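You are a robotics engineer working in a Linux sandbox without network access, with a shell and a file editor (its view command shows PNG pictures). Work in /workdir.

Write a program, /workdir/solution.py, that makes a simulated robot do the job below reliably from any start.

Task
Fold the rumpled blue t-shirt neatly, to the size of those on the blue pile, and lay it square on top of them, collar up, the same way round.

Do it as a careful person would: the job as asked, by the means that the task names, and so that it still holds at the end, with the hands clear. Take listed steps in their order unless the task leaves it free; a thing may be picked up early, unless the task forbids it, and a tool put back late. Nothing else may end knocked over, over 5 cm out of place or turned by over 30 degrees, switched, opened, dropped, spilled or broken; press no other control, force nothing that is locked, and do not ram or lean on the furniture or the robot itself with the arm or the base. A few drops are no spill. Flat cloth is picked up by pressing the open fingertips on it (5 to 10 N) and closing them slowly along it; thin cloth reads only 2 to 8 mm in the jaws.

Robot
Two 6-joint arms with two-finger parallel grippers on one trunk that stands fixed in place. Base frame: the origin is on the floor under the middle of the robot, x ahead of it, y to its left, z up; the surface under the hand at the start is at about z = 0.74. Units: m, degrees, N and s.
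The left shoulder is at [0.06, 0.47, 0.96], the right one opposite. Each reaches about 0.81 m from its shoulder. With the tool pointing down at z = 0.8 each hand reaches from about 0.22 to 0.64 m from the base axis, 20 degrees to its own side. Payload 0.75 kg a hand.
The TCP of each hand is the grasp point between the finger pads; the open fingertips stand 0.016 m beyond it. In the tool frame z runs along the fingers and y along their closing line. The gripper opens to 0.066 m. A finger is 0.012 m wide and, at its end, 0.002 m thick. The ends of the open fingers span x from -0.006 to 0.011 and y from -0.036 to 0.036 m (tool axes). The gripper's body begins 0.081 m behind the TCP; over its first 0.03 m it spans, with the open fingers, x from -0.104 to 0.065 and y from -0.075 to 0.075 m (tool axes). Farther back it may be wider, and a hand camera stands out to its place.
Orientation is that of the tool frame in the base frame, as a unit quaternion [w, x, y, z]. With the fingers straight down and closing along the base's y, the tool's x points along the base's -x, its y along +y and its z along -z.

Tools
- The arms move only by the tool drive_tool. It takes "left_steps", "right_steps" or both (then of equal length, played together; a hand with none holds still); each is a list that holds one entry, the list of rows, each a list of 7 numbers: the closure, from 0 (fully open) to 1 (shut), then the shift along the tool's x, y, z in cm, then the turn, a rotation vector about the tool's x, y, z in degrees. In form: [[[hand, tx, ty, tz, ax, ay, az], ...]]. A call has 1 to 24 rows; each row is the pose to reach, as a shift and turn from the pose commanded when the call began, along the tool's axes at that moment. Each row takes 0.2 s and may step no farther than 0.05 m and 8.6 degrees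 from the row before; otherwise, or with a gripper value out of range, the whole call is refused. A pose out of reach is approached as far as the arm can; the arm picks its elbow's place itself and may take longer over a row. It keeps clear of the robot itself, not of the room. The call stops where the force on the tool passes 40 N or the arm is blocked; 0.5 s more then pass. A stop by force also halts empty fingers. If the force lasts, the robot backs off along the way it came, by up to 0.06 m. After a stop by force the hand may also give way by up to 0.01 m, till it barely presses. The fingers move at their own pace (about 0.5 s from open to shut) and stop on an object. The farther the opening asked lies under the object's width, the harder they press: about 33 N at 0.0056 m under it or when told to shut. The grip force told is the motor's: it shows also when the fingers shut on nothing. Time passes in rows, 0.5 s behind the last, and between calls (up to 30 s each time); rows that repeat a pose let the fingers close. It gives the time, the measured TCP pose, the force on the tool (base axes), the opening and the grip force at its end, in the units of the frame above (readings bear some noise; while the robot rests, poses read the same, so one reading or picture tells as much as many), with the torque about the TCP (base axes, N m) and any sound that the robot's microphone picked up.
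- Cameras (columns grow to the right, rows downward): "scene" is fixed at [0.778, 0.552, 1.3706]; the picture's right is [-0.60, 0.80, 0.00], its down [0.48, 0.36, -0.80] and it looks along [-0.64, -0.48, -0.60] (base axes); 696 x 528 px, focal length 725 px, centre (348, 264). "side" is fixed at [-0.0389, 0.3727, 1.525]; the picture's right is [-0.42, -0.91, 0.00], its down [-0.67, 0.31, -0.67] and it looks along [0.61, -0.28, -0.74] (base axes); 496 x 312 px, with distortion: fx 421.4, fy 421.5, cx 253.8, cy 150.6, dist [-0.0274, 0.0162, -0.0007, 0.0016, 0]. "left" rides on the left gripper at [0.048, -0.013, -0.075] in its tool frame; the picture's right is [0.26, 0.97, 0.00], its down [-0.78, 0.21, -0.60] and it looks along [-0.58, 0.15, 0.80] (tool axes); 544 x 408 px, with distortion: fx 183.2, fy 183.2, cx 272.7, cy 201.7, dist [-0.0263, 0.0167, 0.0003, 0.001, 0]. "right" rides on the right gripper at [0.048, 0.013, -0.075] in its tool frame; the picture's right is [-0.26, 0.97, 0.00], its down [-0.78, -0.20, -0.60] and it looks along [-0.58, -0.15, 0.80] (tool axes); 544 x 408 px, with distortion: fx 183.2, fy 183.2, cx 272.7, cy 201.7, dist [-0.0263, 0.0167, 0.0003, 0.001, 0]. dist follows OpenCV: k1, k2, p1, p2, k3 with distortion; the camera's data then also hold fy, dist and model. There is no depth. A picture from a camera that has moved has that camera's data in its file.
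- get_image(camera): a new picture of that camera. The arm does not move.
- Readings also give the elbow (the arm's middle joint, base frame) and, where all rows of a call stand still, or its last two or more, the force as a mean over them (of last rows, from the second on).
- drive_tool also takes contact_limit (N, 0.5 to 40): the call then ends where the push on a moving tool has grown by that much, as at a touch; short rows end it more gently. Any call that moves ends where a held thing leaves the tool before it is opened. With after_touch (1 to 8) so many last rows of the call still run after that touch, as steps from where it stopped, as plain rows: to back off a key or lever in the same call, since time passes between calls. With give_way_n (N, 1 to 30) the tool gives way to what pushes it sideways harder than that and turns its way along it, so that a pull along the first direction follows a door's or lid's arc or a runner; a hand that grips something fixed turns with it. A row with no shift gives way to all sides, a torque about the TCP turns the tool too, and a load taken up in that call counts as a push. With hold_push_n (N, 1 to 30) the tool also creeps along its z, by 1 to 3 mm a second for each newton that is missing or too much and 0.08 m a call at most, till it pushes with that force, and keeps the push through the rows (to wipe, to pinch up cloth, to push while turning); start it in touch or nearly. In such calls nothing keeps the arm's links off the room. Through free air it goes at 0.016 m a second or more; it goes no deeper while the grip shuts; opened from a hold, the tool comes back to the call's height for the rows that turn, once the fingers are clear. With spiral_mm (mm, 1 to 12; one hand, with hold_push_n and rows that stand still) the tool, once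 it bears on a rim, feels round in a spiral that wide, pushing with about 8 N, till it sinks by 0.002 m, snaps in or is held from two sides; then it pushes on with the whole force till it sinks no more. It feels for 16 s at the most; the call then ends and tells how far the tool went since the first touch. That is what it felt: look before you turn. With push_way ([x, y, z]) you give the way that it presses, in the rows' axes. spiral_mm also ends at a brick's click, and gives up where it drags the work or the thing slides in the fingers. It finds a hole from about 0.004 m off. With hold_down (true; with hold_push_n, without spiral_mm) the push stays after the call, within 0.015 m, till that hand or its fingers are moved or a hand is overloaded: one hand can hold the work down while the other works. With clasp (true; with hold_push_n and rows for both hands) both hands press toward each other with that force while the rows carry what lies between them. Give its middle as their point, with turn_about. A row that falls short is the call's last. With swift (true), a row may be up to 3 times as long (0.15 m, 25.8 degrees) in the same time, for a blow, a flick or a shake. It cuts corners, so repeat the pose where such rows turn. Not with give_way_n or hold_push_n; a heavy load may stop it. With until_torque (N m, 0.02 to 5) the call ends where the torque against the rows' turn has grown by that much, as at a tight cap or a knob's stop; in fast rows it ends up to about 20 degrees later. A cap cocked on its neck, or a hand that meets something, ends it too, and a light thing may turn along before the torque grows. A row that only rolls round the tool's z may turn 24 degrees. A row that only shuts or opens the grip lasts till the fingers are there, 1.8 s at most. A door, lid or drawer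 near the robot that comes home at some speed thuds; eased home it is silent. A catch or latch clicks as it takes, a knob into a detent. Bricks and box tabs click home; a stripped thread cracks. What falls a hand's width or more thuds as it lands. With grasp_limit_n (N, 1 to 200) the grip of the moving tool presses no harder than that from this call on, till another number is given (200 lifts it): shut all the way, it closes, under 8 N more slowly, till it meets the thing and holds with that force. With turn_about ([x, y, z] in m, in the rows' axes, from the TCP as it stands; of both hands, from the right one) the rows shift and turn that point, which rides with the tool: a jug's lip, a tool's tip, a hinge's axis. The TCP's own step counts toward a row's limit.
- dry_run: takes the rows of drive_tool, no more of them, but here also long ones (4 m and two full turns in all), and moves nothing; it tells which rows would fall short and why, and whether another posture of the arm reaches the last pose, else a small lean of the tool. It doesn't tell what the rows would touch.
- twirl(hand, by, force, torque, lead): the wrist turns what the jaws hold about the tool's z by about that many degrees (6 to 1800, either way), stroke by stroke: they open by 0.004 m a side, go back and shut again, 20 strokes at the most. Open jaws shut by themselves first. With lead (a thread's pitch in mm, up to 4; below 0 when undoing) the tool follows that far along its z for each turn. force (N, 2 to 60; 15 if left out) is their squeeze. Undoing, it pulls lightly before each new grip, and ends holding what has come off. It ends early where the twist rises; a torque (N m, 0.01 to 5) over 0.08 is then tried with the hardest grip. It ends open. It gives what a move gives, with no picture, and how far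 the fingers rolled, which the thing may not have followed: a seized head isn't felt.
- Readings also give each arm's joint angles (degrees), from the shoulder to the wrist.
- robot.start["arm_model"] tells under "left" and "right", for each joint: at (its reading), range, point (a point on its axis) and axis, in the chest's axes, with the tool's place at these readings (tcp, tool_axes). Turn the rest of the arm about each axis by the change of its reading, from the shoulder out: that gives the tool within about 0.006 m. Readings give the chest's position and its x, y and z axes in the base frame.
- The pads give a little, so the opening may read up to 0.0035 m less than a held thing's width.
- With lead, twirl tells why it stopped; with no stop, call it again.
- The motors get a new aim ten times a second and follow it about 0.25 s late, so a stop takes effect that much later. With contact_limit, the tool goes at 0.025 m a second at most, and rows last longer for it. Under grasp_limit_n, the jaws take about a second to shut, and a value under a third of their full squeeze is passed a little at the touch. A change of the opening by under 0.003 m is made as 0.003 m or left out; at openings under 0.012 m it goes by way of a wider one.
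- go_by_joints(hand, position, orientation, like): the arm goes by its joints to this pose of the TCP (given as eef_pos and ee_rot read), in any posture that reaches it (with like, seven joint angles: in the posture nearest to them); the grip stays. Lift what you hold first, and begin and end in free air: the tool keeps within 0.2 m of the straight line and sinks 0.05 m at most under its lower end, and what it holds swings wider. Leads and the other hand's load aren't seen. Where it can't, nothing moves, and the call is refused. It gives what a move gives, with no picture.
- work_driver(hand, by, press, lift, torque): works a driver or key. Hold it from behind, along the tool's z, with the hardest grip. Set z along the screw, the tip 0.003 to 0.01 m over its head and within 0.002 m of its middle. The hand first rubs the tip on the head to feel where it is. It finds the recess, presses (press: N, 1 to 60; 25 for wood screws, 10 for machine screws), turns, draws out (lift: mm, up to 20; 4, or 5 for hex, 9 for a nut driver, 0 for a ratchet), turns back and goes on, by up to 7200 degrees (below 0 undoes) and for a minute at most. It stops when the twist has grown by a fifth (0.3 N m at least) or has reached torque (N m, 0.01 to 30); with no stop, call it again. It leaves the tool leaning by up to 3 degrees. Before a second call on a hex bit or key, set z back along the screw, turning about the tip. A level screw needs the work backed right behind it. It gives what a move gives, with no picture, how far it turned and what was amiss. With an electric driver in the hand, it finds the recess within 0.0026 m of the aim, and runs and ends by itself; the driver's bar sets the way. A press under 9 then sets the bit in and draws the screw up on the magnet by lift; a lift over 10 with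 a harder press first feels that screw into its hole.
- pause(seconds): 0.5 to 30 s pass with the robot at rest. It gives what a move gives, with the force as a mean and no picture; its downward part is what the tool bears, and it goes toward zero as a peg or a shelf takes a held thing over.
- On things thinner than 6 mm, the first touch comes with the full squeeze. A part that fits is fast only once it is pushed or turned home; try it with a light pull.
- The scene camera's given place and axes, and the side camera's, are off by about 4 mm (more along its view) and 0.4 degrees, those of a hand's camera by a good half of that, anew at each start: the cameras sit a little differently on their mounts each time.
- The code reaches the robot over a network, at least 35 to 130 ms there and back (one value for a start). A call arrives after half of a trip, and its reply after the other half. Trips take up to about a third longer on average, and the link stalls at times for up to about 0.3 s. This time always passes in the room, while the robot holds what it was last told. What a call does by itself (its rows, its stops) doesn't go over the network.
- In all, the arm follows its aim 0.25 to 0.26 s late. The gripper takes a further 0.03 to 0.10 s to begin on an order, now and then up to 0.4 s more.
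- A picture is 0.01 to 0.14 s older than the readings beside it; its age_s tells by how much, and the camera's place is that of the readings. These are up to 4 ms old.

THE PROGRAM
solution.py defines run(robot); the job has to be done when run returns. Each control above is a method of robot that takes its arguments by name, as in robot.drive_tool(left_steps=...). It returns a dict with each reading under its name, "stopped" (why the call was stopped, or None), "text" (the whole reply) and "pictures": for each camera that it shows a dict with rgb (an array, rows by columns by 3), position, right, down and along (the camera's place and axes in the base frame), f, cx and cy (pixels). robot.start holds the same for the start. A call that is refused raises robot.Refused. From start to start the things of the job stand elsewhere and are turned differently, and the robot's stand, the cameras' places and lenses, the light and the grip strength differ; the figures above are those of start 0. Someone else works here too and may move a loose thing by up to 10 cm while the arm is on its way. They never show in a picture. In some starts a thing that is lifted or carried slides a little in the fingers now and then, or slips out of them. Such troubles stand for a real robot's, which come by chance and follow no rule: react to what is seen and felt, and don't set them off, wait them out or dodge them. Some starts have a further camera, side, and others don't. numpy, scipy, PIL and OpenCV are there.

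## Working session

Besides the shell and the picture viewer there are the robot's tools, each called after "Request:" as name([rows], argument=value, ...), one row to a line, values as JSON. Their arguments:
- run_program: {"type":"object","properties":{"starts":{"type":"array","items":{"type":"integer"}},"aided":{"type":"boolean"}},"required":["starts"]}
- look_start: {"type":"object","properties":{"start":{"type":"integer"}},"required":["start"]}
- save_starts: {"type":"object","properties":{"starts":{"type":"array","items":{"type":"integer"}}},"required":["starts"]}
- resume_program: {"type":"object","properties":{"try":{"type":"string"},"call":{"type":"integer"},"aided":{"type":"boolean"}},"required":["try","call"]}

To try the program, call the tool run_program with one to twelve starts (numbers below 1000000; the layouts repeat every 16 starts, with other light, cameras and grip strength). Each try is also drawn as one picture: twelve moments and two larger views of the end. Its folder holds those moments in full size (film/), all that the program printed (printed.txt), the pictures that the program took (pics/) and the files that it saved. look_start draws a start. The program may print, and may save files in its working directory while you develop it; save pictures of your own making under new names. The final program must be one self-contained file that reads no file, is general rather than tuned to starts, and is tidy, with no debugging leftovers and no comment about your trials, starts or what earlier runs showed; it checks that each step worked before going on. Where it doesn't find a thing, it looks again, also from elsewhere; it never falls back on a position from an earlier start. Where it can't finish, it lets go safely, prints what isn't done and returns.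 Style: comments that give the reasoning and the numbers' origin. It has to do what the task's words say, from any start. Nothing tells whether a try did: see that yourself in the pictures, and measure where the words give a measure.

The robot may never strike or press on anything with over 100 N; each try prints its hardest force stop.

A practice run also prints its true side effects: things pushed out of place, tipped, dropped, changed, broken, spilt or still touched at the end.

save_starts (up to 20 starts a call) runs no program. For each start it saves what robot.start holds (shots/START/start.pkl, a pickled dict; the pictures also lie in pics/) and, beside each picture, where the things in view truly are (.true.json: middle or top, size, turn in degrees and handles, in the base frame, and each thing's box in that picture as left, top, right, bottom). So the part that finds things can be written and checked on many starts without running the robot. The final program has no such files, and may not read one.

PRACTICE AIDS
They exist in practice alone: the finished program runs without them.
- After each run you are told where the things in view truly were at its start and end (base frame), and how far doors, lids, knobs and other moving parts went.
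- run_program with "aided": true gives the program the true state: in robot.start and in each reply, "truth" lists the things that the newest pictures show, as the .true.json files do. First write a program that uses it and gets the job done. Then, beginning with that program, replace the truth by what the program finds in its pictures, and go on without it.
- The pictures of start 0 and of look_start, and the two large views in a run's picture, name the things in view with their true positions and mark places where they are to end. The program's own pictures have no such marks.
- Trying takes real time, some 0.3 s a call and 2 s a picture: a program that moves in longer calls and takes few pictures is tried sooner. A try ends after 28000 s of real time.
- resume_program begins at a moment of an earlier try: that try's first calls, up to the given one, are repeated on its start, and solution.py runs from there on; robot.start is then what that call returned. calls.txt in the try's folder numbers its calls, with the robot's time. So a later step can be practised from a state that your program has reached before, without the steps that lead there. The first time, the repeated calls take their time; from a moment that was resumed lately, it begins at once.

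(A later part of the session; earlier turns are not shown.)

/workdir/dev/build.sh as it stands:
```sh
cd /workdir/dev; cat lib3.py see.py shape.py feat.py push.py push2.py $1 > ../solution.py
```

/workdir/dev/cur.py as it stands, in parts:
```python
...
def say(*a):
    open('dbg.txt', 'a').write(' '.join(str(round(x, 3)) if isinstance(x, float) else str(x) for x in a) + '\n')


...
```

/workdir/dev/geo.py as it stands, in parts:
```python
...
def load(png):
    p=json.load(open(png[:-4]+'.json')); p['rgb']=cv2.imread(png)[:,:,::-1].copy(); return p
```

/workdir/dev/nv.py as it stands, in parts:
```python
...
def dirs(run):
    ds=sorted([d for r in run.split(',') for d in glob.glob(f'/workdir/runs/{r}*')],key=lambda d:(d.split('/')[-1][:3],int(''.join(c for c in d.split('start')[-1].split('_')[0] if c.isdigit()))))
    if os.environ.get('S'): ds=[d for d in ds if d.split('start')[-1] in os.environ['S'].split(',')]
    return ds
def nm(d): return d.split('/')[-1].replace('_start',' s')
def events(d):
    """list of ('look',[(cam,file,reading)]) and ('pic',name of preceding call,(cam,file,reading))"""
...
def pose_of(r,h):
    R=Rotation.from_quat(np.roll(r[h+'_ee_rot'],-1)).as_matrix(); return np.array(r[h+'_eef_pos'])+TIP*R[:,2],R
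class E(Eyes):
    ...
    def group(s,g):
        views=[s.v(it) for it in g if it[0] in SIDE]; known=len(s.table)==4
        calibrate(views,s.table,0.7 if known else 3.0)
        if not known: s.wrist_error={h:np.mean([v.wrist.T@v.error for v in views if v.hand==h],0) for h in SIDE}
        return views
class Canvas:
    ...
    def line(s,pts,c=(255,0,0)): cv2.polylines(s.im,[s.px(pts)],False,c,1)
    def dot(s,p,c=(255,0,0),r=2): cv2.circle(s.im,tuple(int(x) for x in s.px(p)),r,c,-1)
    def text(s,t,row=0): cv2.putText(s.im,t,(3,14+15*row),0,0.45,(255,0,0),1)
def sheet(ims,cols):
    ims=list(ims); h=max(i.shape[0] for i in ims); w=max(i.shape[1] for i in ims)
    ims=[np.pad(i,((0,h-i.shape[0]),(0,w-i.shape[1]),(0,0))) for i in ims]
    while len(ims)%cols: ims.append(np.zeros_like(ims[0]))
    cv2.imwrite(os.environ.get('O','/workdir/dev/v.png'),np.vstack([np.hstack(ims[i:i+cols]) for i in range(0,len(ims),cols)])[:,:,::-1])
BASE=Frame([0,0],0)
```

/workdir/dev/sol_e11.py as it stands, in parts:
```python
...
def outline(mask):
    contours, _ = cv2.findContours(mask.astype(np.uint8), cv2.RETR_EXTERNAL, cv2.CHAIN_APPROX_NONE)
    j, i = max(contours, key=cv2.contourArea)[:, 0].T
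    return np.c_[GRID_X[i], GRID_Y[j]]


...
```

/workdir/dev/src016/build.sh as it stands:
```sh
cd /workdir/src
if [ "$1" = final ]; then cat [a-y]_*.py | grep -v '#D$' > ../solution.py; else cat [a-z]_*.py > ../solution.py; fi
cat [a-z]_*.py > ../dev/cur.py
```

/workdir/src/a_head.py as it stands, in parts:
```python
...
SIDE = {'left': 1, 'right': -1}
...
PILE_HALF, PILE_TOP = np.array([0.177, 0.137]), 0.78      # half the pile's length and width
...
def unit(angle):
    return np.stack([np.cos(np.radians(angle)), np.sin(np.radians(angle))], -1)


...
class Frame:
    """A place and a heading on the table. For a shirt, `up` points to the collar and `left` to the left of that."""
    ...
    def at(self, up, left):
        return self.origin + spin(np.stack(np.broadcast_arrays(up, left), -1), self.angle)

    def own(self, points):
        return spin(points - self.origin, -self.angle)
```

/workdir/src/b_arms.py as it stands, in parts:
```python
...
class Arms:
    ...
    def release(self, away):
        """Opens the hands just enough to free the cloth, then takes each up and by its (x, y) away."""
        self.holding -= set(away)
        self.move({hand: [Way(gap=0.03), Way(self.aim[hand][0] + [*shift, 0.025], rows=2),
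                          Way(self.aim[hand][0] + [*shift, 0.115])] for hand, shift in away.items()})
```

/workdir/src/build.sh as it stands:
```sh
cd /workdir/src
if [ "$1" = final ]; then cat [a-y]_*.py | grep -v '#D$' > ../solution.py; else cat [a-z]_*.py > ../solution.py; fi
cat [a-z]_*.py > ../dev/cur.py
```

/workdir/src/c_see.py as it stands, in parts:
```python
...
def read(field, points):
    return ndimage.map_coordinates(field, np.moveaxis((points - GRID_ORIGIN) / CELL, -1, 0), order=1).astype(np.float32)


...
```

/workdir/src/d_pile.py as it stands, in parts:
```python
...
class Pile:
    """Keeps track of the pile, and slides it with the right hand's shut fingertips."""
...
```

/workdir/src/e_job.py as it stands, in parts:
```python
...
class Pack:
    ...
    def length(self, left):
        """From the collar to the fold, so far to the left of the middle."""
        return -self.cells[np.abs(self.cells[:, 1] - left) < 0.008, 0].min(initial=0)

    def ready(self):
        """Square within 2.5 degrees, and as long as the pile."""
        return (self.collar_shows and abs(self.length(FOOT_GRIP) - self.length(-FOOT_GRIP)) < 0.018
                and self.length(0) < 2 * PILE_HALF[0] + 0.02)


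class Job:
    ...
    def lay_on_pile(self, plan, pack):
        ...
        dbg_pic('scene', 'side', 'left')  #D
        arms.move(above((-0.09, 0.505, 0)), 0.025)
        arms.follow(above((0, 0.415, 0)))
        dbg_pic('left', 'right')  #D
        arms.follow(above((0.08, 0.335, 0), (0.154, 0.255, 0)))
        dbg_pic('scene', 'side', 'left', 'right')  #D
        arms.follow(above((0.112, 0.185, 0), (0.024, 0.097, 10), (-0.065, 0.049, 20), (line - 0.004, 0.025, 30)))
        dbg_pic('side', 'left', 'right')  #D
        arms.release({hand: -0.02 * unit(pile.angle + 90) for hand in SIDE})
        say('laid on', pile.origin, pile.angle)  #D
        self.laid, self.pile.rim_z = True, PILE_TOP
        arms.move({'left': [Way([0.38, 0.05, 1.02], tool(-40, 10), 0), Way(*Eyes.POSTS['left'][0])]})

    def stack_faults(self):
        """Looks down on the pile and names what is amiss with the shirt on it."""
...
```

```bash
cd /workdir; python - <<'E'
t=open('src/e_job.py').read()
t=t.replace('''"""Square within 2.5 degrees, and as long as the pile."""''','''"""Square within 3 degrees, and about as long as the pile."""''').replace("< 0.018\n                and self.length(0) < 2 * PILE_HALF[0] + 0.02)","< 0.022\n                and self.length(0) < 2 * PILE_HALF[0] + 0.021)")
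open('src/e_job.py','w').write(t)
E
bash src/build.sh; sed -n 1,60p dev/mock.py; V=1 python dev/mock2.py 0 14 109 2>&1 | cut -c1-170
```

```text
import sys,pickle,json,os,numpy as np
from scipy.spatial.transform import Rotation as Rot
class Refused(Exception): pass
class M:
    Refused=Refused
    def __init__(s,n):
        s.start=pickle.load(open(f'/workdir/shots/{n}/start.pkl','rb')); s.st={k:v for k,v in s.start.items() if k!='pictures'}
        s.truth=[x for c in ('left','right','scene') for x in json.load(open(f'/workdir/shots/{n}/pics/000_{c}.true.json'))['things']]
        s.start['truth']=s.truth; s.t=0
    def rep(s): return dict(s.st,t=round(s.t,1),stopped=None,text='',truth=s.truth)
    def drive_tool(s,**k):
        for h in('left','right'):
            if h+'_steps' not in k: continue
            rows=np.array(k[h+'_steps'][0]); assert len(rows)<=24
            q=s.st[h+'_ee_rot']; R=Rot.from_quat([*q[1:],q[0]]); f=3 if k.get('swift') else 1
            d=np.diff(np.vstack([np.zeros(3),rows[:,1:4]]),axis=0); assert np.linalg.norm(d,axis=1).max()<=5*f,('step',h,np.linalg.norm(d,axis=1).max())
            rs=Rot.from_rotvec(np.radians(np.vstack([np.zeros(3),rows[:,4:]]))); assert np.degrees((rs[:-1].inv()*rs[1:]).magnitude()).max()<=8.6*f,('turn',h)
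            s.st[h+'_eef_pos']=list(np.array(s.st[h+'_eef_pos'])+R.apply(rows[-1,1:4]/100)); q=(R*rs[-1]).as_quat(); s.st[h+'_ee_rot']=[q[3],*q[:3]]
            s.st[h+'_gripper_width']=max(0.003,0.066*(1-rows[-1,0])); n=len(rows)
        s.t+=0.2*n+0.6; return s.rep()
    def go_by_joints(s,hand,position,orientation,**k):
        s.st[hand+'_eef_pos']=position; s.st[hand+'_ee_rot']=orientation; s.t+=2; return s.rep()
    def pause(s,seconds): s.t+=seconds; return s.rep()
    def get_image(s,camera):
        if camera not in s.start['pictures']: raise Refused()
        return dict(s.rep(),pictures={camera:s.start['pictures'][camera]})
EV={}
exec(open('/workdir/dev/ev.py').read().split("if __name__")[0],EV); exec(open('/workdir/dev/shape.py').read(),EV)
def mockdata(L):
    table={}; out=[]
    for g in EV['looks'](f'/workdir/runs/005_start{L}')[:2]:
        V=EV['views_of'](g); EV['calibrate'](V,table); out.append(V)
    return table,out
def fake(c,a,w,l):
    x,y=np.meshgrid(EV['GRID_X'],EV['GRID_Y'],indexing='ij'); d=np.stack([x-c[0],y-c[1]],-1); u=d@EV['unit'](a); v=d@EV['unit'](a+90)
    return (np.abs(v)<w/2)&(u>-l/2)&(u<l/2-0.4*np.maximum(np.abs(v)-0.075,0))
os.makedirs('/tmp/mock',exist_ok=True); os.chdir('/tmp/mock')
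for n in sys.argv[1:] or [0]:
    if os.path.exists('dbg.txt'): os.remove('dbg.txt')
    g={'MOCK':mockdata,'fake':fake}; exec(compile(open('/workdir/solution.py').read(),'solution.py','exec'),g); m=M(n); g['run'](m)
    print(n,'t',round(m.t,1)); print(''.join(l for l in open('dbg.txt') if '!!' in l),end='')
The shirt lies folded on the pile.
0 t 262.0
variant 7
pile [ 0.462 -0.285] 1.5 score 0.8999394
pack foot [0.292 0.209] 4.5 0.42083174 front [0.566 0.149] -9.5 0.07756102 collar [0.555 0.126] -2.5 0.62060905 axis 4.5 False [0.357, 0.301, 0.23, 0.356, 0.353] print 0
marks 0.046 [0.497 0.478] [ 0.361 -0.038] 0.533
pinch left [0.495 0.472] shift [0. 0.] agree 1.0
pinch right [ 0.361 -0.038] shift [0. 0.] agree 1.0
neckline [ 0.547 -0.064] -86.0 0.7911174
pinch left [ 0.307 -0.003] shift [0. 0.] agree 1.0
half: fold 0.29 hem 0.58 upper 0.275 y {'right': -0.02022227711901947, 'left': 0.5047777228809804} out 0.235
pile [ 0.462 -0.285] 1.5 score 0.95863855
pack foot [0.298 0.268] 0.0 0.9955789 front [0.66  0.268] 0.0 0.9428188 collar [0.633 0.247] -8.0 0.08440428 axis 0.0 False [0.352, 0.352, 0.352, 0.352, 0.352] print [-0.
push (array([0.1  , 0.143]), array([ 0., -1.]), 0.06) goal [ 0.447 -0.3  ] -76.0 limit -0.032
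pile [ 0.452 -0.344] -21.98 score 0.9578086
push (array([-0.101, -0.143]), array([0., 1.]), 0.09) goal [ 0.447 -0.3  ] -76.0 limit -0.032
pile [ 0.508 -0.276] -57.641 score 0.973264
push (array([0.071, 0.143]), array([ 0., -1.]), 0.06999999999999999) goal [ 0.447 -0.3  ] -76.0 limit -0.032
pile [ 0.444 -0.303] -77.159 score 0.9712001
push None goal [ 0.447 -0.3  ] -76.0 limit -0.032
pile [ 0.444 -0.303] -77.159 score 0.9712001
pack foot [0.298 0.268] 0.0 0.9955789 front [0.66  0.268] 0.0 0.9428188 collar [0.633 0.247] -8.0 0.08440428 axis 0.0 False [0.352, 0.352, 0.352, 0.352, 0.352] print [-0.
foot {'left': 0.008, 'right': 0.008} {'left': array([0.308, 0.478]), 'right': array([0.308, 0.058])}
pinch left [0.308 0.478] shift [0. 0.] agree 1.0
pinch right [0.308 0.058] shift [0. 0.] agree 1.0
pile [ 0.444 -0.303] -77.159 score 0.83280146
pack foot [0.274 0.156] 0.0 0.9955789 front [0.636 0.158] 0.0 0.9820567 collar [0.636 0.158] 0.0 0.99437636 axis 0.317 True [0.359, 0.359, 0.36, 0.361, 0.361] print [-0.2
pinch right [0.535 0.04 ] shift [0. 0.] agree 1.0
pinch left [0.284 0.019] shift [0. 0.] agree 1.0
span 0.254 length 0.361 slant 0.05
laid on [ 0.444 -0.303] -77.159
stack [-0.  0.] 0.0 0.9499536 overhang 0.001
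push (array([ 0.071, -0.143]), array([0., 1.]), 0.06999999999999999) goal [ 0.462 -0.285] 1.5 limit inf
pile [ 0.508 -0.276] -57.641 score 0.973264
push (array([-0.101,  0.143]), array([ 0., -1.]), 0.09) goal [ 0.462 -0.285] 1.5 limit inf
pile [ 0.452 -0.344] -21.98 score 0.9578086
push (array([ 0.1  , -0.143]), array([0., 1.]), 0.06) goal [ 0.462 -0.285] 1.5 limit inf
pile [ 0.462 -0.285] 1.5 score 0.95863855
push None goal [ 0.462 -0.285] 1.5 limit inf
stack [-0. -0.] 0.0 0.9386161 overhang 0.002
The shirt lies folded on the pile.
14 t 252.8
variant 5
pile [ 0.505 -0.343] 1.0 score 0.8897305
pack foot [0.384 0.154] 3.5 0.41029474 front [0.657 0.089] -10.5 0.07756102 collar [0.646 0.068] -3.5 0.6176569 axis 3.5 False [0.357, 0.301, 0.23, 0.358, 0.355] print 0
marks -1.14 [0.592 0.42 ] [ 0.451 -0.098] 0.536
pinch left [0.59  0.414] shift [0. 0.] agree 1.0
pinch right [ 0.451 -0.098] shift [0. 0.] agree 1.0
neckline [ 0.542 -0.061] -90.0 0.8139837
pinch left [0.307 0.017] shift [0. 0.] agree 1.0
half: fold 0.321 hem 0.611 upper 0.275 y {'right': -0.05813405299313307, 'left': 0.4668659470068669} out 0.235
pile [ 0.505 -0.343] 1.0 score 0.9692666
pack foot [0.33 0.23] 0.0 0.9955789 front [0.692 0.23 ] 0.0 0.97036856 collar [0.665 0.209] -8.0 0.08440428 axis 0.0 False [0.352, 0.352, 0.352, 0.352, 0.352] print [-0.1
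push (array([-0.183,  0.09 ]), array([1., 0.]), 0.06999999999999999) goal [ 0.464 -0.3  ] -76.0 limit -0.07
pile [ 0.573 -0.357] -23.654 score 0.96905696
push (array([0.014, 0.143]), array([ 0., -1.]), 0.049999999999999996) goal [ 0.464 -0.3  ] -76.0 limit -0.07
pile [ 0.552 -0.402] -26.345 score 0.96158296
push (array([ 0.183, -0.09 ]), array([-1.,  0.]), 0.13999999999999999) goal [ 0.464 -0.3  ] -76.0 limit -0.07
pile [ 0.466 -0.297] -75.653 score 0.9718275
push None goal [ 0.464 -0.3  ] -76.0 limit -0.07
pile [ 0.466 -0.297] -75.653 score 0.9718275
pack foot [0.33 0.23] 0.0 0.9955789 front [0.692 0.23 ] 0.0 0.97036856 collar [0.665 0.209] -8.0 0.08440428 axis 0.0 False [0.352, 0.352, 0.352, 0.352, 0.352] print [-0.1
foot {'left': 0.008, 'right': 0.008} {'left': array([0.34, 0.44]), 'right': array([0.34, 0.02])}
pinch left [0.34 0.44] shift [0. 0.] agree 1.0
pinch right [0.34 0.02] shift [0. 0.] agree 1.0
pile [ 0.466 -0.297] -75.653 score 0.8117329
pack foot [0.296 0.134] 0.0 0.97256625 front [0.658 0.134] 0.0 0.9667883 collar [0.66  0.134] 0.0 0.99437815 axis 0.0 True [0.362, 0.362, 0.362, 0.362, 0.362] print [-0.2
pinch right [0.556 0.016] shift [0. 0.] agree 1.0
pinch left [ 0.306 -0.003] shift [0. 0.] agree 1.0
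span 0.253 length 0.362 slant 0.05
laid on [ 0.466 -0.297] -75.653
stack [-0.  0.] 0.5 0.94129235 overhang 0.002
push (array([ 0.1  , -0.143]), array([0., 1.]), 0.07999999999999999) goal [ 0.505 -0.343] 1.0 limit inf
pile [ 0.535 -0.257] -44.346 score 0.96884024
push (array([-0.13 ,  0.143]), array([ 0., -1.]), 0.09) goal [ 0.505 -0.343] 1.0 limit inf
pile [ 0.503 -0.339] 1.44 score 0.96579385
push None goal [ 0.505 -0.343] 1.0 limit inf
stack [-0.  0.] 0.5 0.96864015 overhang 0.001
The shirt lies folded on the pile.
109 t 252.6
variant 6
pile [ 0.514 -0.342] 1.0 score 0.86917716
pack foot [0.384 0.138] 13.5 0.37805298 front [0.664 0.122] -0.5 0.07756102 collar [0.655 0.099] 7.5 0.6070105 axis 13.5 False [0.355, 0.299, 0.232, 0.36, 0.352] print 0
marks 9.207 [0.541 0.435] [ 0.498 -0.105] 0.542
pinch left [0.54  0.429] shift [0. 0.] agree 1.0
pinch right [ 0.498 -0.105] shift [0. 0.] agree 1.0
neckline [ 0.606 -0.07 ] -85.5 0.86850744
pinch left [ 0.366 -0.011] shift [0. 0.] agree 1.0
half: fold 0.328 hem 0.618 upper 0.275 y {'right': -0.06687075007064786, 'left': 0.4581292499293521} out 0.235
pile [ 0.514 -0.342] 1.0 score 0.9619872
pack foot [0.336 0.22 ] 0.0 0.9955789 front [0.698 0.22 ] 0.0 0.97126013 collar [0.671 0.199] -8.0 0.08440428 axis 0.0 False [0.352, 0.352, 0.352, 0.352, 0.352] print [-0
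push (array([ 0.183, -0.09 ]), array([-1.,  0.]), 0.06999999999999999) goal [ 0.467 -0.3  ] -76.0 limit -0.08
pile [ 0.446 -0.329] -23.654 score 0.9649414
push (array([-0.183,  0.09 ]), array([1., 0.]), 0.06999999999999999) goal [ 0.467 -0.3  ] -76.0 limit -0.08
pile [ 0.502 -0.37 ] -48.309 score 0.9659805
push (array([ 0.183, -0.09 ]), array([-1.,  0.]), 0.07999999999999999) goal [ 0.467 -0.3  ] -76.0 limit -0.08
pile [ 0.465 -0.299] -76.485 score 0.9637545
push None goal [ 0.467 -0.3  ] -76.0 limit -0.08
pile [ 0.465 -0.299] -76.485 score 0.9637545
pack foot [0.336 0.22 ] 0.0 0.9955789 front [0.698 0.22 ] 0.0 0.9708268 collar [0.671 0.199] -8.0 0.08440428 axis 0.0 False [0.352, 0.352, 0.352, 0.352, 0.352] print [-0.
foot {'left': 0.008, 'right': 0.008} {'left': array([0.346, 0.43 ]), 'right': array([0.346, 0.01 ])}
pinch left [0.346 0.43 ] shift [0. 0.] agree 1.0
pinch right [0.346 0.01 ] shift [0. 0.] agree 1.0
pile [ 0.465 -0.299] -76.485 score 0.7878356
pack foot [0.302 0.128] 0.0 0.95783085 front [0.664 0.126] 0.0 0.9353783 collar [0.666 0.126] 0.0 0.9942574 axis -0.315 True [0.363, 0.363, 0.362, 0.361, 0.361] print [-0
pinch right [0.563 0.008] shift [0. 0.] agree 1.0
pinch left [ 0.312 -0.009] shift [0. 0.] agree 1.0
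span 0.253 length 0.361 slant 0.0
laid on [ 0.465 -0.299] -76.485
stack [-0.  0.] 0.5 0.9521399 overhang 0.002
push (array([ 0.1  , -0.143]), array([0., 1.]), 0.09999999999999999) goal [ 0.514 -0.342] 1.0 limit inf
pile [ 0.547 -0.246] -37.351 score 0.9776725
push (array([-0.101,  0.143]), array([ 0., -1.]), 0.09999999999999999) goal [ 0.514 -0.342] 1.0 limit inf
pile [ 0.518 -0.339] 2.272 score 0.9627146
push None goal [ 0.514 -0.342] 1.0 limit inf
stack [-0.  0.] 0.5 0.94609714 overhang 0.002
```

```bash
cd /workdir; python - <<'E'
t=open('src/e_job.py').read()
t=t.replace('''        arms.release({hand: -0.02 * unit(pile.angle + 90) for hand in SIDE})
        say('laid on', pile.origin, pile.angle)  #D
        self.laid, self.pile.rim_z = True, PILE_TOP
''','''        self.laid, self.pile.rim_z = True, PILE_TOP
        arms.release({hand: -0.02 * unit(pile.angle + 90) for hand in SIDE})
        say('laid on', pile.origin, pile.angle)  #D
''')
open('src/e_job.py','w').write(t)
E
bash src/build.sh; python dev/mock2.py 4 2>&1 | cut -c1-170
```

```text
The shirt lies folded on the pile.
4 t 276.6
```

Request:
run_program(starts=[304,305,306,307,308,310,312,314,315,316,318,319], aided=true)

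```text
start 304: the program ran to its end; ended at 304 s after 206 calls; force stops 0; side effects: none; picture: runs/017_start304/film.png
truly, at the start (base frame, m): blue t-shirt middle [0.421, 0.17, 0.758], its own corners (two of the hem, then the upper outer ends) [[0.475, 0.498, 0.742], [0.5, 0.479, 0.742], [0.412, -0.069, 0.741], [0.47, -0.061, 0.761]], the middle of its top edge [0.34, 0.13, 0.741], 31% lying open; folded blue t-shirt middle [0.462, -0.291, 0.769], turned -89.0 degrees; folded blue t-shirt middle [0.48, -0.298, 0.749], turned -91.0 degrees
truly, at the end (base frame, m): blue t-shirt middle [0.416, -0.301, 0.792], its own corners (two of the hem, then the upper outer ends) [[0.508, -0.296, 0.782], [0.521, -0.372, 0.789], [0.484, -0.297, 0.796], [0.477, -0.343, 0.781]], the middle of its top edge [0.6, -0.287, 0.781], 28% lying open; folded blue t-shirt middle [0.458, -0.3, 0.769], turned -88.0 degrees; folded blue t-shirt middle [0.478, -0.302, 0.749], turned -91.0 degrees
Not done with the shirt: it sticks out over the pile

start 305: the program ran to its end; ended at 372 s after 240 calls; force stops 0; side effects: none; picture: runs/017_start305/film.png
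truly, at the start (base frame, m): blue t-shirt middle [0.511, 0.127, 0.758], its own corners (two of the hem, then the upper outer ends) [[0.61, 0.444, 0.742], [0.633, 0.422, 0.742], [0.469, -0.108, 0.741], [0.527, -0.109, 0.761]], the middle of its top edge [0.426, 0.099, 0.741], 31% lying open; folded blue t-shirt middle [0.512, -0.341, 0.769], turned -89.0 degrees; folded blue t-shirt middle [0.53, -0.348, 0.749], turned -91.0 degrees
truly, at the end (base frame, m): blue t-shirt middle [0.489, -0.348, 0.796], its own corners (two of the hem, then the upper outer ends) [[0.587, -0.321, 0.782], [0.524, -0.399, 0.798], [0.576, -0.318, 0.804], [0.549, -0.378, 0.78]], the middle of its top edge [0.646, -0.346, 0.781], 25% lying open; folded blue t-shirt middle [0.506, -0.342, 0.769], turned -90.0 degrees; folded blue t-shirt middle [0.516, -0.347, 0.749], turned -92.0 degrees
Setback: the pile has not slid to its place
Not done with the shirt: it lies off the middle

start 306: the program ran to its end; ended at 323 s after 205 calls; force stops 0; side effects: none; picture: runs/017_start306/film.png
truly, at the start (base frame, m): blue t-shirt middle [0.435, 0.129, 0.758], its own corners (two of the hem, then the upper outer ends) [[0.487, 0.457, 0.742], [0.513, 0.439, 0.742], [0.427, -0.11, 0.741], [0.485, -0.102, 0.761]], the middle of its top edge [0.354, 0.089, 0.741], 31% lying open; folded blue t-shirt middle [0.462, -0.291, 0.769], turned -89.0 degrees; folded blue t-shirt middle [0.48, -0.298, 0.749], turned -91.0 degrees
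truly, at the end (base frame, m): blue t-shirt middle [0.442, -0.272, 0.794], its own corners (two of the hem, then the upper outer ends) [[0.537, -0.272, 0.781], [0.502, -0.322, 0.794], [0.49, -0.25, 0.802], [0.521, -0.3, 0.78]], the middle of its top edge [0.618, -0.287, 0.782], 26% lying open; folded blue t-shirt middle [0.479, -0.274, 0.769], turned -95.0 degrees; folded blue t-shirt middle [0.492, -0.281, 0.749], turned -97.0 degrees
The shirt lies folded on the pile.

start 307: the program ran to its end; ended at 340 s after 240 calls; force stops 1, the hardest at 40 N; side effects: none; picture: runs/017_start307/film.png
truly, at the start (base frame, m): blue t-shirt middle [0.518, 0.148, 0.758], its own corners (two of the hem, then the upper outer ends) [[0.508, 0.48, 0.742], [0.536, 0.467, 0.742], [0.555, -0.088, 0.741], [0.61, -0.07, 0.761]], the middle of its top edge [0.446, 0.094, 0.741], 31% lying open; folded blue t-shirt middle [0.462, -0.291, 0.769], turned -89.0 degrees; folded blue t-shirt middle [0.48, -0.298, 0.749], turned -91.0 degrees
truly, at the end (base frame, m): blue t-shirt middle [0.435, -0.273, 0.794], its own corners (two of the hem, then the upper outer ends) [[0.572, -0.242, 0.781], [0.526, -0.321, 0.801], [0.49, -0.231, 0.799], [0.487, -0.291, 0.786]], the middle of its top edge [0.613, -0.285, 0.783], 27% lying open; folded blue t-shirt middle [0.466, -0.274, 0.769], turned -94.0 degrees; folded blue t-shirt middle [0.489, -0.28, 0.749], turned -96.0 degrees
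The shirt lies folded on the pile.

start 308: the program ran to its end; ended at 341 s after 224 calls; force stops 0; side effects: none; picture: runs/017_start308/film.png
truly, at the start (base frame, m): blue t-shirt middle [0.484, 0.123, 0.758], its own corners (two of the hem, then the upper outer ends) [[0.448, 0.454, 0.742], [0.477, 0.442, 0.742], [0.54, -0.109, 0.741], [0.593, -0.087, 0.761]], the middle of its top edge [0.417, 0.063, 0.741], 31% lying open
truly, at the end (base frame, m): blue t-shirt middle [0.449, -0.349, 0.797], its own corners (two of the hem, then the upper outer ends) [[0.535, -0.343, 0.781], [0.533, -0.404, 0.785], [0.515, -0.336, 0.804], [0.499, -0.349, 0.78]], the middle of its top edge [0.59, -0.349, 0.781], 26% lying open; folded blue t-shirt middle [0.469, -0.342, 0.769], turned -93.0 degrees; folded blue t-shirt middle [0.488, -0.346, 0.749], turned -95.0 degrees
Not done with the shirt: it lies off the middle

start 310: the program ran to its end; ended at 317 s after 212 calls; force stops 0; side effects: none; picture: runs/017_start310/film.png
truly, at the start (base frame, m): blue t-shirt middle [0.425, 0.115, 0.758], its own corners (two of the hem, then the upper outer ends) [[0.472, 0.444, 0.742], [0.498, 0.426, 0.742], [0.421, -0.124, 0.741], [0.478, -0.115, 0.761]], the middle of its top edge [0.345, 0.074, 0.741], 31% lying open; folded blue t-shirt middle [0.462, -0.341, 0.769], turned -89.0 degrees; folded blue t-shirt middle [0.48, -0.348, 0.749], turned -91.0 degrees
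truly, at the end (base frame, m): blue t-shirt middle [0.421, -0.342, 0.798], its own corners (two of the hem, then the upper outer ends) [[0.473, -0.398, 0.781], [0.543, -0.373, 0.781], [0.5, -0.343, 0.809], [0.495, -0.358, 0.78]], the middle of its top edge [0.605, -0.338, 0.781], 26% lying open; folded blue t-shirt middle [0.465, -0.339, 0.769], turned -90.0 degrees; folded blue t-shirt middle [0.475, -0.325, 0.749], turned -103.0 degrees
Not done with the shirt: it sticks out over the pile

start 312: the program ran to its end; ended at 324 s after 205 calls; force stops 0; side effects: none; picture: runs/017_start312/film.png
truly, at the start (base frame, m): blue t-shirt middle [0.431, 0.142, 0.758], its own corners (two of the hem, then the upper outer ends) [[0.456, 0.474, 0.742], [0.483, 0.457, 0.742], [0.443, -0.096, 0.741], [0.5, -0.084, 0.761]], the middle of its top edge [0.354, 0.096, 0.741], 31% lying open; folded blue t-shirt middle [0.462, -0.341, 0.769], turned -89.0 degrees; folded blue t-shirt middle [0.48, -0.348, 0.749], turned -91.0 degrees
truly, at the end (base frame, m): blue t-shirt middle [0.434, -0.345, 0.792], its own corners (two of the hem, then the upper outer ends) [[0.539, -0.36, 0.781], [0.536, -0.416, 0.781], [0.475, -0.336, 0.789], [0.527, -0.382, 0.787]], the middle of its top edge [0.602, -0.362, 0.782], 26% lying open; folded blue t-shirt middle [0.463, -0.343, 0.769], turned -90.0 degrees; folded blue t-shirt middle [0.476, -0.342, 0.749], turned -91.0 degrees
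The shirt lies folded on the pile.

start 314: the program ran to its end; ended at 373 s after 247 calls; force stops 0; side effects: none; picture: runs/017_start314/film.png
truly, at the start (base frame, m): blue t-shirt middle [0.526, 0.106, 0.758], its own corners (two of the hem, then the upper outer ends) [[0.571, 0.436, 0.742], [0.597, 0.417, 0.742], [0.524, -0.133, 0.741], [0.581, -0.124, 0.761]], the middle of its top edge [0.446, 0.064, 0.741], 31% lying open; folded blue t-shirt middle [0.512, -0.341, 0.769], turned -89.0 degrees; folded blue t-shirt middle [0.53, -0.348, 0.749], turned -91.0 degrees
truly, at the end (base frame, m): blue t-shirt middle [0.487, -0.363, 0.797], its own corners (two of the hem, then the upper outer ends) [[0.598, -0.314, 0.781], [0.5, -0.387, 0.804], [0.516, -0.38, 0.79], [0.523, -0.399, 0.78]], the middle of its top edge [0.605, -0.352, 0.781], 24% lying open; folded blue t-shirt middle [0.513, -0.343, 0.769], turned -88.0 degrees; folded blue t-shirt middle [0.525, -0.338, 0.749], turned -89.0 degrees
Not done with the shirt: it lies off the middle; it lies askew; it sticks out over the pile

start 315: the program ran to its end; ended at 331 s after 228 calls; force stops 0; side effects: none; picture: runs/017_start315/film.png
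truly, at the start (base frame, m): blue t-shirt middle [0.498, 0.093, 0.758], its own corners (two of the hem, then the upper outer ends) [[0.537, 0.423, 0.742], [0.563, 0.406, 0.742], [0.5, -0.146, 0.741], [0.557, -0.136, 0.761]], the middle of its top edge [0.419, 0.05, 0.741], 31% lying open; folded blue t-shirt middle [0.462, -0.341, 0.769], turned -89.0 degrees; folded blue t-shirt middle [0.48, -0.348, 0.749], turned -91.0 degrees
truly, at the end (base frame, m): blue t-shirt middle [0.429, -0.346, 0.793], its own corners (two of the hem, then the upper outer ends) [[0.512, -0.325, 0.785], [0.547, -0.412, 0.797], [0.522, -0.351, 0.791], [0.47, -0.404, 0.78]], the middle of its top edge [0.613, -0.326, 0.781], 28% lying open; folded blue t-shirt middle [0.468, -0.34, 0.769], turned -88.0 degrees; folded blue t-shirt middle [0.482, -0.337, 0.749], turned -90.0 degrees
Not done with the shirt: it lies askew; it sticks out over the pile

start 316: the program ran to its end; ended at 375 s after 252 calls; force stops 0; side effects: none; picture: runs/017_start316/film.png
truly, at the start (base frame, m): blue t-shirt middle [0.527, 0.095, 0.758], its own corners (two of the hem, then the upper outer ends) [[0.636, 0.409, 0.742], [0.658, 0.386, 0.742], [0.478, -0.139, 0.741], [0.536, -0.141, 0.761]], the middle of its top edge [0.441, 0.07, 0.741], 31% lying open; folded blue t-shirt middle [0.512, -0.341, 0.769], turned -89.0 degrees; folded blue t-shirt middle [0.53, -0.348, 0.749], turned -91.0 degrees
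truly, at the end (base frame, m): blue t-shirt middle [0.496, -0.345, 0.8], its own corners (two of the hem, then the upper outer ends) [[0.619, -0.274, 0.781], [0.572, -0.374, 0.787], [0.479, -0.351, 0.796], [0.547, -0.363, 0.78]], the middle of its top edge [0.636, -0.353, 0.782], 22% lying open; folded blue t-shirt middle [0.514, -0.34, 0.769], turned -87.0 degrees; folded blue t-shirt middle [0.527, -0.339, 0.749], turned -91.0 degrees
Not done with the shirt: it lies off the middle; it sticks out over the pile

start 318: the program ran to its end; ended at 408 s after 266 calls; force stops 1, the hardest at 40 N; side effects: none; picture: runs/017_start318/film.png
truly, at the start (base frame, m): blue t-shirt middle [0.515, 0.119, 0.758], its own corners (two of the hem, then the upper outer ends) [[0.574, 0.446, 0.742], [0.599, 0.427, 0.742], [0.502, -0.119, 0.741], [0.56, -0.113, 0.761]], the middle of its top edge [0.434, 0.081, 0.741], 31% lying open; folded blue t-shirt middle [0.512, -0.341, 0.769], turned -89.0 degrees; folded blue t-shirt middle [0.53, -0.348, 0.749], turned -91.0 degrees
truly, at the end (base frame, m): blue t-shirt middle [0.467, -0.349, 0.793], its own corners (two of the hem, then the upper outer ends) [[0.582, -0.315, 0.781], [0.542, -0.376, 0.799], [0.501, -0.35, 0.802], [0.511, -0.369, 0.78]], the middle of its top edge [0.631, -0.344, 0.781], 27% lying open; folded blue t-shirt middle [0.504, -0.341, 0.769], turned -88.0 degrees; folded blue t-shirt middle [0.516, -0.34, 0.749], turned -90.0 degrees
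Setback: stopped in row 8 (right hand): the force on the tool passed its limit at 40 N (the readings are from after the stop); the commanded pose is now the measured one
Not done with the shirt: it lies off the middle

start 319: the program ran to its end; ended at 335 s after 218 calls; force stops 0; side effects: none; picture: runs/017_start319/film.png
truly, at the start (base frame, m): blue t-shirt middle [0.491, 0.186, 0.758], its own corners (two of the hem, then the upper outer ends) [[0.477, 0.518, 0.742], [0.505, 0.505, 0.742], [0.531, -0.049, 0.741], [0.586, -0.031, 0.761]], the middle of its top edge [0.42, 0.131, 0.741], 31% lying open; folded blue t-shirt middle [0.462, -0.291, 0.769], turned -89.0 degrees; folded blue t-shirt middle [0.48, -0.298, 0.749], turned -91.0 degrees
truly, at the end (base frame, m): blue t-shirt middle [0.405, 0.116, 0.767], its own corners (two of the hem, then the upper outer ends) [[0.429, 0.277, 0.742], [0.464, 0.18, 0.744], [0.442, 0.083, 0.741], [0.415, 0.349, 0.747]], the middle of its top edge [0.363, 0.195, 0.801], 20% lying open; folded blue t-shirt middle [0.451, -0.298, 0.769], turned -88.0 degrees
Setback: the shirt has left the right hand
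Setback: the shirt has left the left hand
Not done with the shirt: it is not on the pile
```

```bash
cd /workdir; cat > dev/stk.py <<'E'
exec(open('/workdir/dev/nv.py').read())
import re
np.set_printoptions(precision=3,suppress=True,linewidth=220,legacy='1.25')
# the pack before the lay (P=1) or the stack right after it
ims=[]
for d in dirs(sys.argv[1]):
    t=open(d+'/dbg.txt').read(); m=re.search(r'laid on \[ *(\S+) +(\S+) *\] (\S+)\n\[(\d+)',t)
    if not m: continue
    cx,cy,a,n=map(float,m.groups()); L=[g for k,g in events(d) if k=='look' and g]; e=E(); e.group(L[0]); sl=re.findall(r'\nspan (.*)',t)[-1]
    before=[g for g in L if g[0][3]<n][-1]; after=[g for g in L if g[0][3]>n][0]
    if os.environ.get('P'):
        V=e.group(before); cv=Canvas(V,0.745,BASE,(0.23,0.75),(-0.22,0.52),0.0012); cv.text(nm(d)); ims.append(cv.im)
        for p in re.findall(r'pinch \w+ \[ *(\S+) +(\S+) *\]',t)[-2:]: cv.dot(np.array(p,float))
        continue
    f=Frame([cx,cy],a); V=e.group([it for it in after if it[0]=='right'][:2]); cv=Canvas(V,float(os.environ.get('Z',0.795)),f,(-0.25,0.22),(-0.19,0.19),0.001,power=12); cv.line(f.at(*Pile(None,None).outline.T)); cv.text(nm(d)); cv.text(sl,1); ims.append(cv.im)
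    lg=pickle.load(open(d+'/log.pkl','rb')); last=[x for x in lg if x[0]<n and x[1]=='lay_on_pile'][-1]
    for h in SIDE: cv.dot(pose_of(last[2],h)[0],(255,0,0),3)
    tr=[x for x in lg if x[0]<=after[1][3] and x[2].get('truth')]
    if tr:
        tr=tr[-1][2]['truth']; s=[x for x in tr if x['name']=='blue t-shirt'][0]; b=sorted([x for x in tr if x['name'].startswith('folded')],key=lambda x:-x['centre'][2])[0]; g=Frame(b['centre'][:2],b['yaw']+90-180*round((b['yaw']+90-a)/180))
        print(nm(d),sl,'| pile',f.origin,round(a),'true-mine',f.own(g.origin),round(g.angle-a,1),'| neck',g.own(np.array(s['neck'][:2])),'corners',*sorted(g.own(np.array(s['corners'])[:,:2]),key=lambda p:np.arctan2(p[1],p[0])),s['top_z'])
        for c in s['corners']: cv.dot(c,(0,160,0),3)
        cv.dot(s['neck'],(0,160,0),3)
sheet(ims,int(sys.argv[2]))
E
python dev/stk.py 017 6; P=1 O=dev/w.png python dev/stk.py 017 4
```

```text
017 s304 0.246 length 0.36 slant 0.05 | pile [ 0.437 -0.287] -73 true-mine [0.003 0.   ] -0.7 | neck [0.143 0.008] corners [-0.179 -0.14 ] [ 0.092 -0.126] [0.137 0.141] [-0.217  0.139] 0.825
017 s305 0.242 length 0.369 slant 0.05 | pile [ 0.481 -0.297] -71 true-mine [0.    0.001] -2.6 | neck [ 0.139 -0.004] corners [-0.179 -0.135] [ 0.07  -0.137] [0.11  0.147] [-0.175  0.099] 0.839
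017 s306 0.237 length 0.361 slant 0.05 | pile [ 0.441 -0.303] -73 true-mine [0.    0.001] -0.2 | neck [ 0.137 -0.007] corners [-0.174 -0.152] [ 0.066 -0.129] [0.114 0.141] [-0.202  0.136] 0.825
017 s307 0.234 length 0.375 slant 0.05 | pile [ 0.445 -0.313] -74 true-mine [-0.002  0.001] -0.3 | neck [ 0.146 -0.003] corners [-0.182 -0.141] [ 0.094 -0.106] [0.151 0.117] [-0.192  0.13 ] 0.826
017 s308 0.249 length 0.371 slant 0.0 | pile [ 0.444 -0.316] -72 true-mine [-0.001 -0.002] -0.6 | neck [ 0.121 -0.002] corners [-0.178 -0.147] [ 0.15  -0.087] [0.158 0.069] [-0.157  0.141] 0.842
017 s310 0.261 length 0.356 slant 0.05 | pile [ 0.443 -0.285] -64 true-mine [ 0.005 -0.   ] -0.8 | neck [0.141 0.004] corners [-0.171 -0.138] [ 0.091 -0.129] [0.164 0.082] [-0.185  0.137] 0.832
017 s312 0.245 length 0.352 slant 0.0 | pile [ 0.446 -0.313] -72 true-mine [-0.003  0.005] -0.1 | neck [ 0.14  -0.019] corners [-0.176 -0.145] [ 0.131 -0.08 ] [0.134 0.138] [-0.182  0.129] 0.829
017 s314 0.232 length 0.356 slant 0.0 | pile [ 0.455 -0.307] -74 true-mine [-0.001  0.005] -0.7 | neck [ 0.091 -0.011] corners [-0.179 -0.148] [ 0.055 -0.155] [0.115 0.112] [-0.168  0.119] 0.836
017 s315 0.255 length 0.364 slant 0.05 | pile [ 0.433 -0.288] -76 true-mine [ 0.004 -0.001] -0.3 | neck [0.146 0.01 ] corners [-0.185 -0.124] [ 0.111 -0.111] [0.126 0.143] [-0.22   0.124] 0.821
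017 s316 0.243 length 0.344 slant 0.0 | pile [ 0.471 -0.316] -69 true-mine [-0.001  0.007] -0.0 | neck [ 0.119 -0.022] corners [-0.173 -0.113] [ 0.069 -0.145] [0.105 0.127] [-0.146  0.116] 0.842
017 s318 0.241 length 0.363 slant 0.0 | pile [ 0.454 -0.311] -75 true-mine [0.003 0.004] -0.9 | neck [ 0.127 -0.008] corners [-0.178 -0.152] [ 0.063 -0.138] [0.122 0.124] [-0.203  0.13 ] 0.823
```

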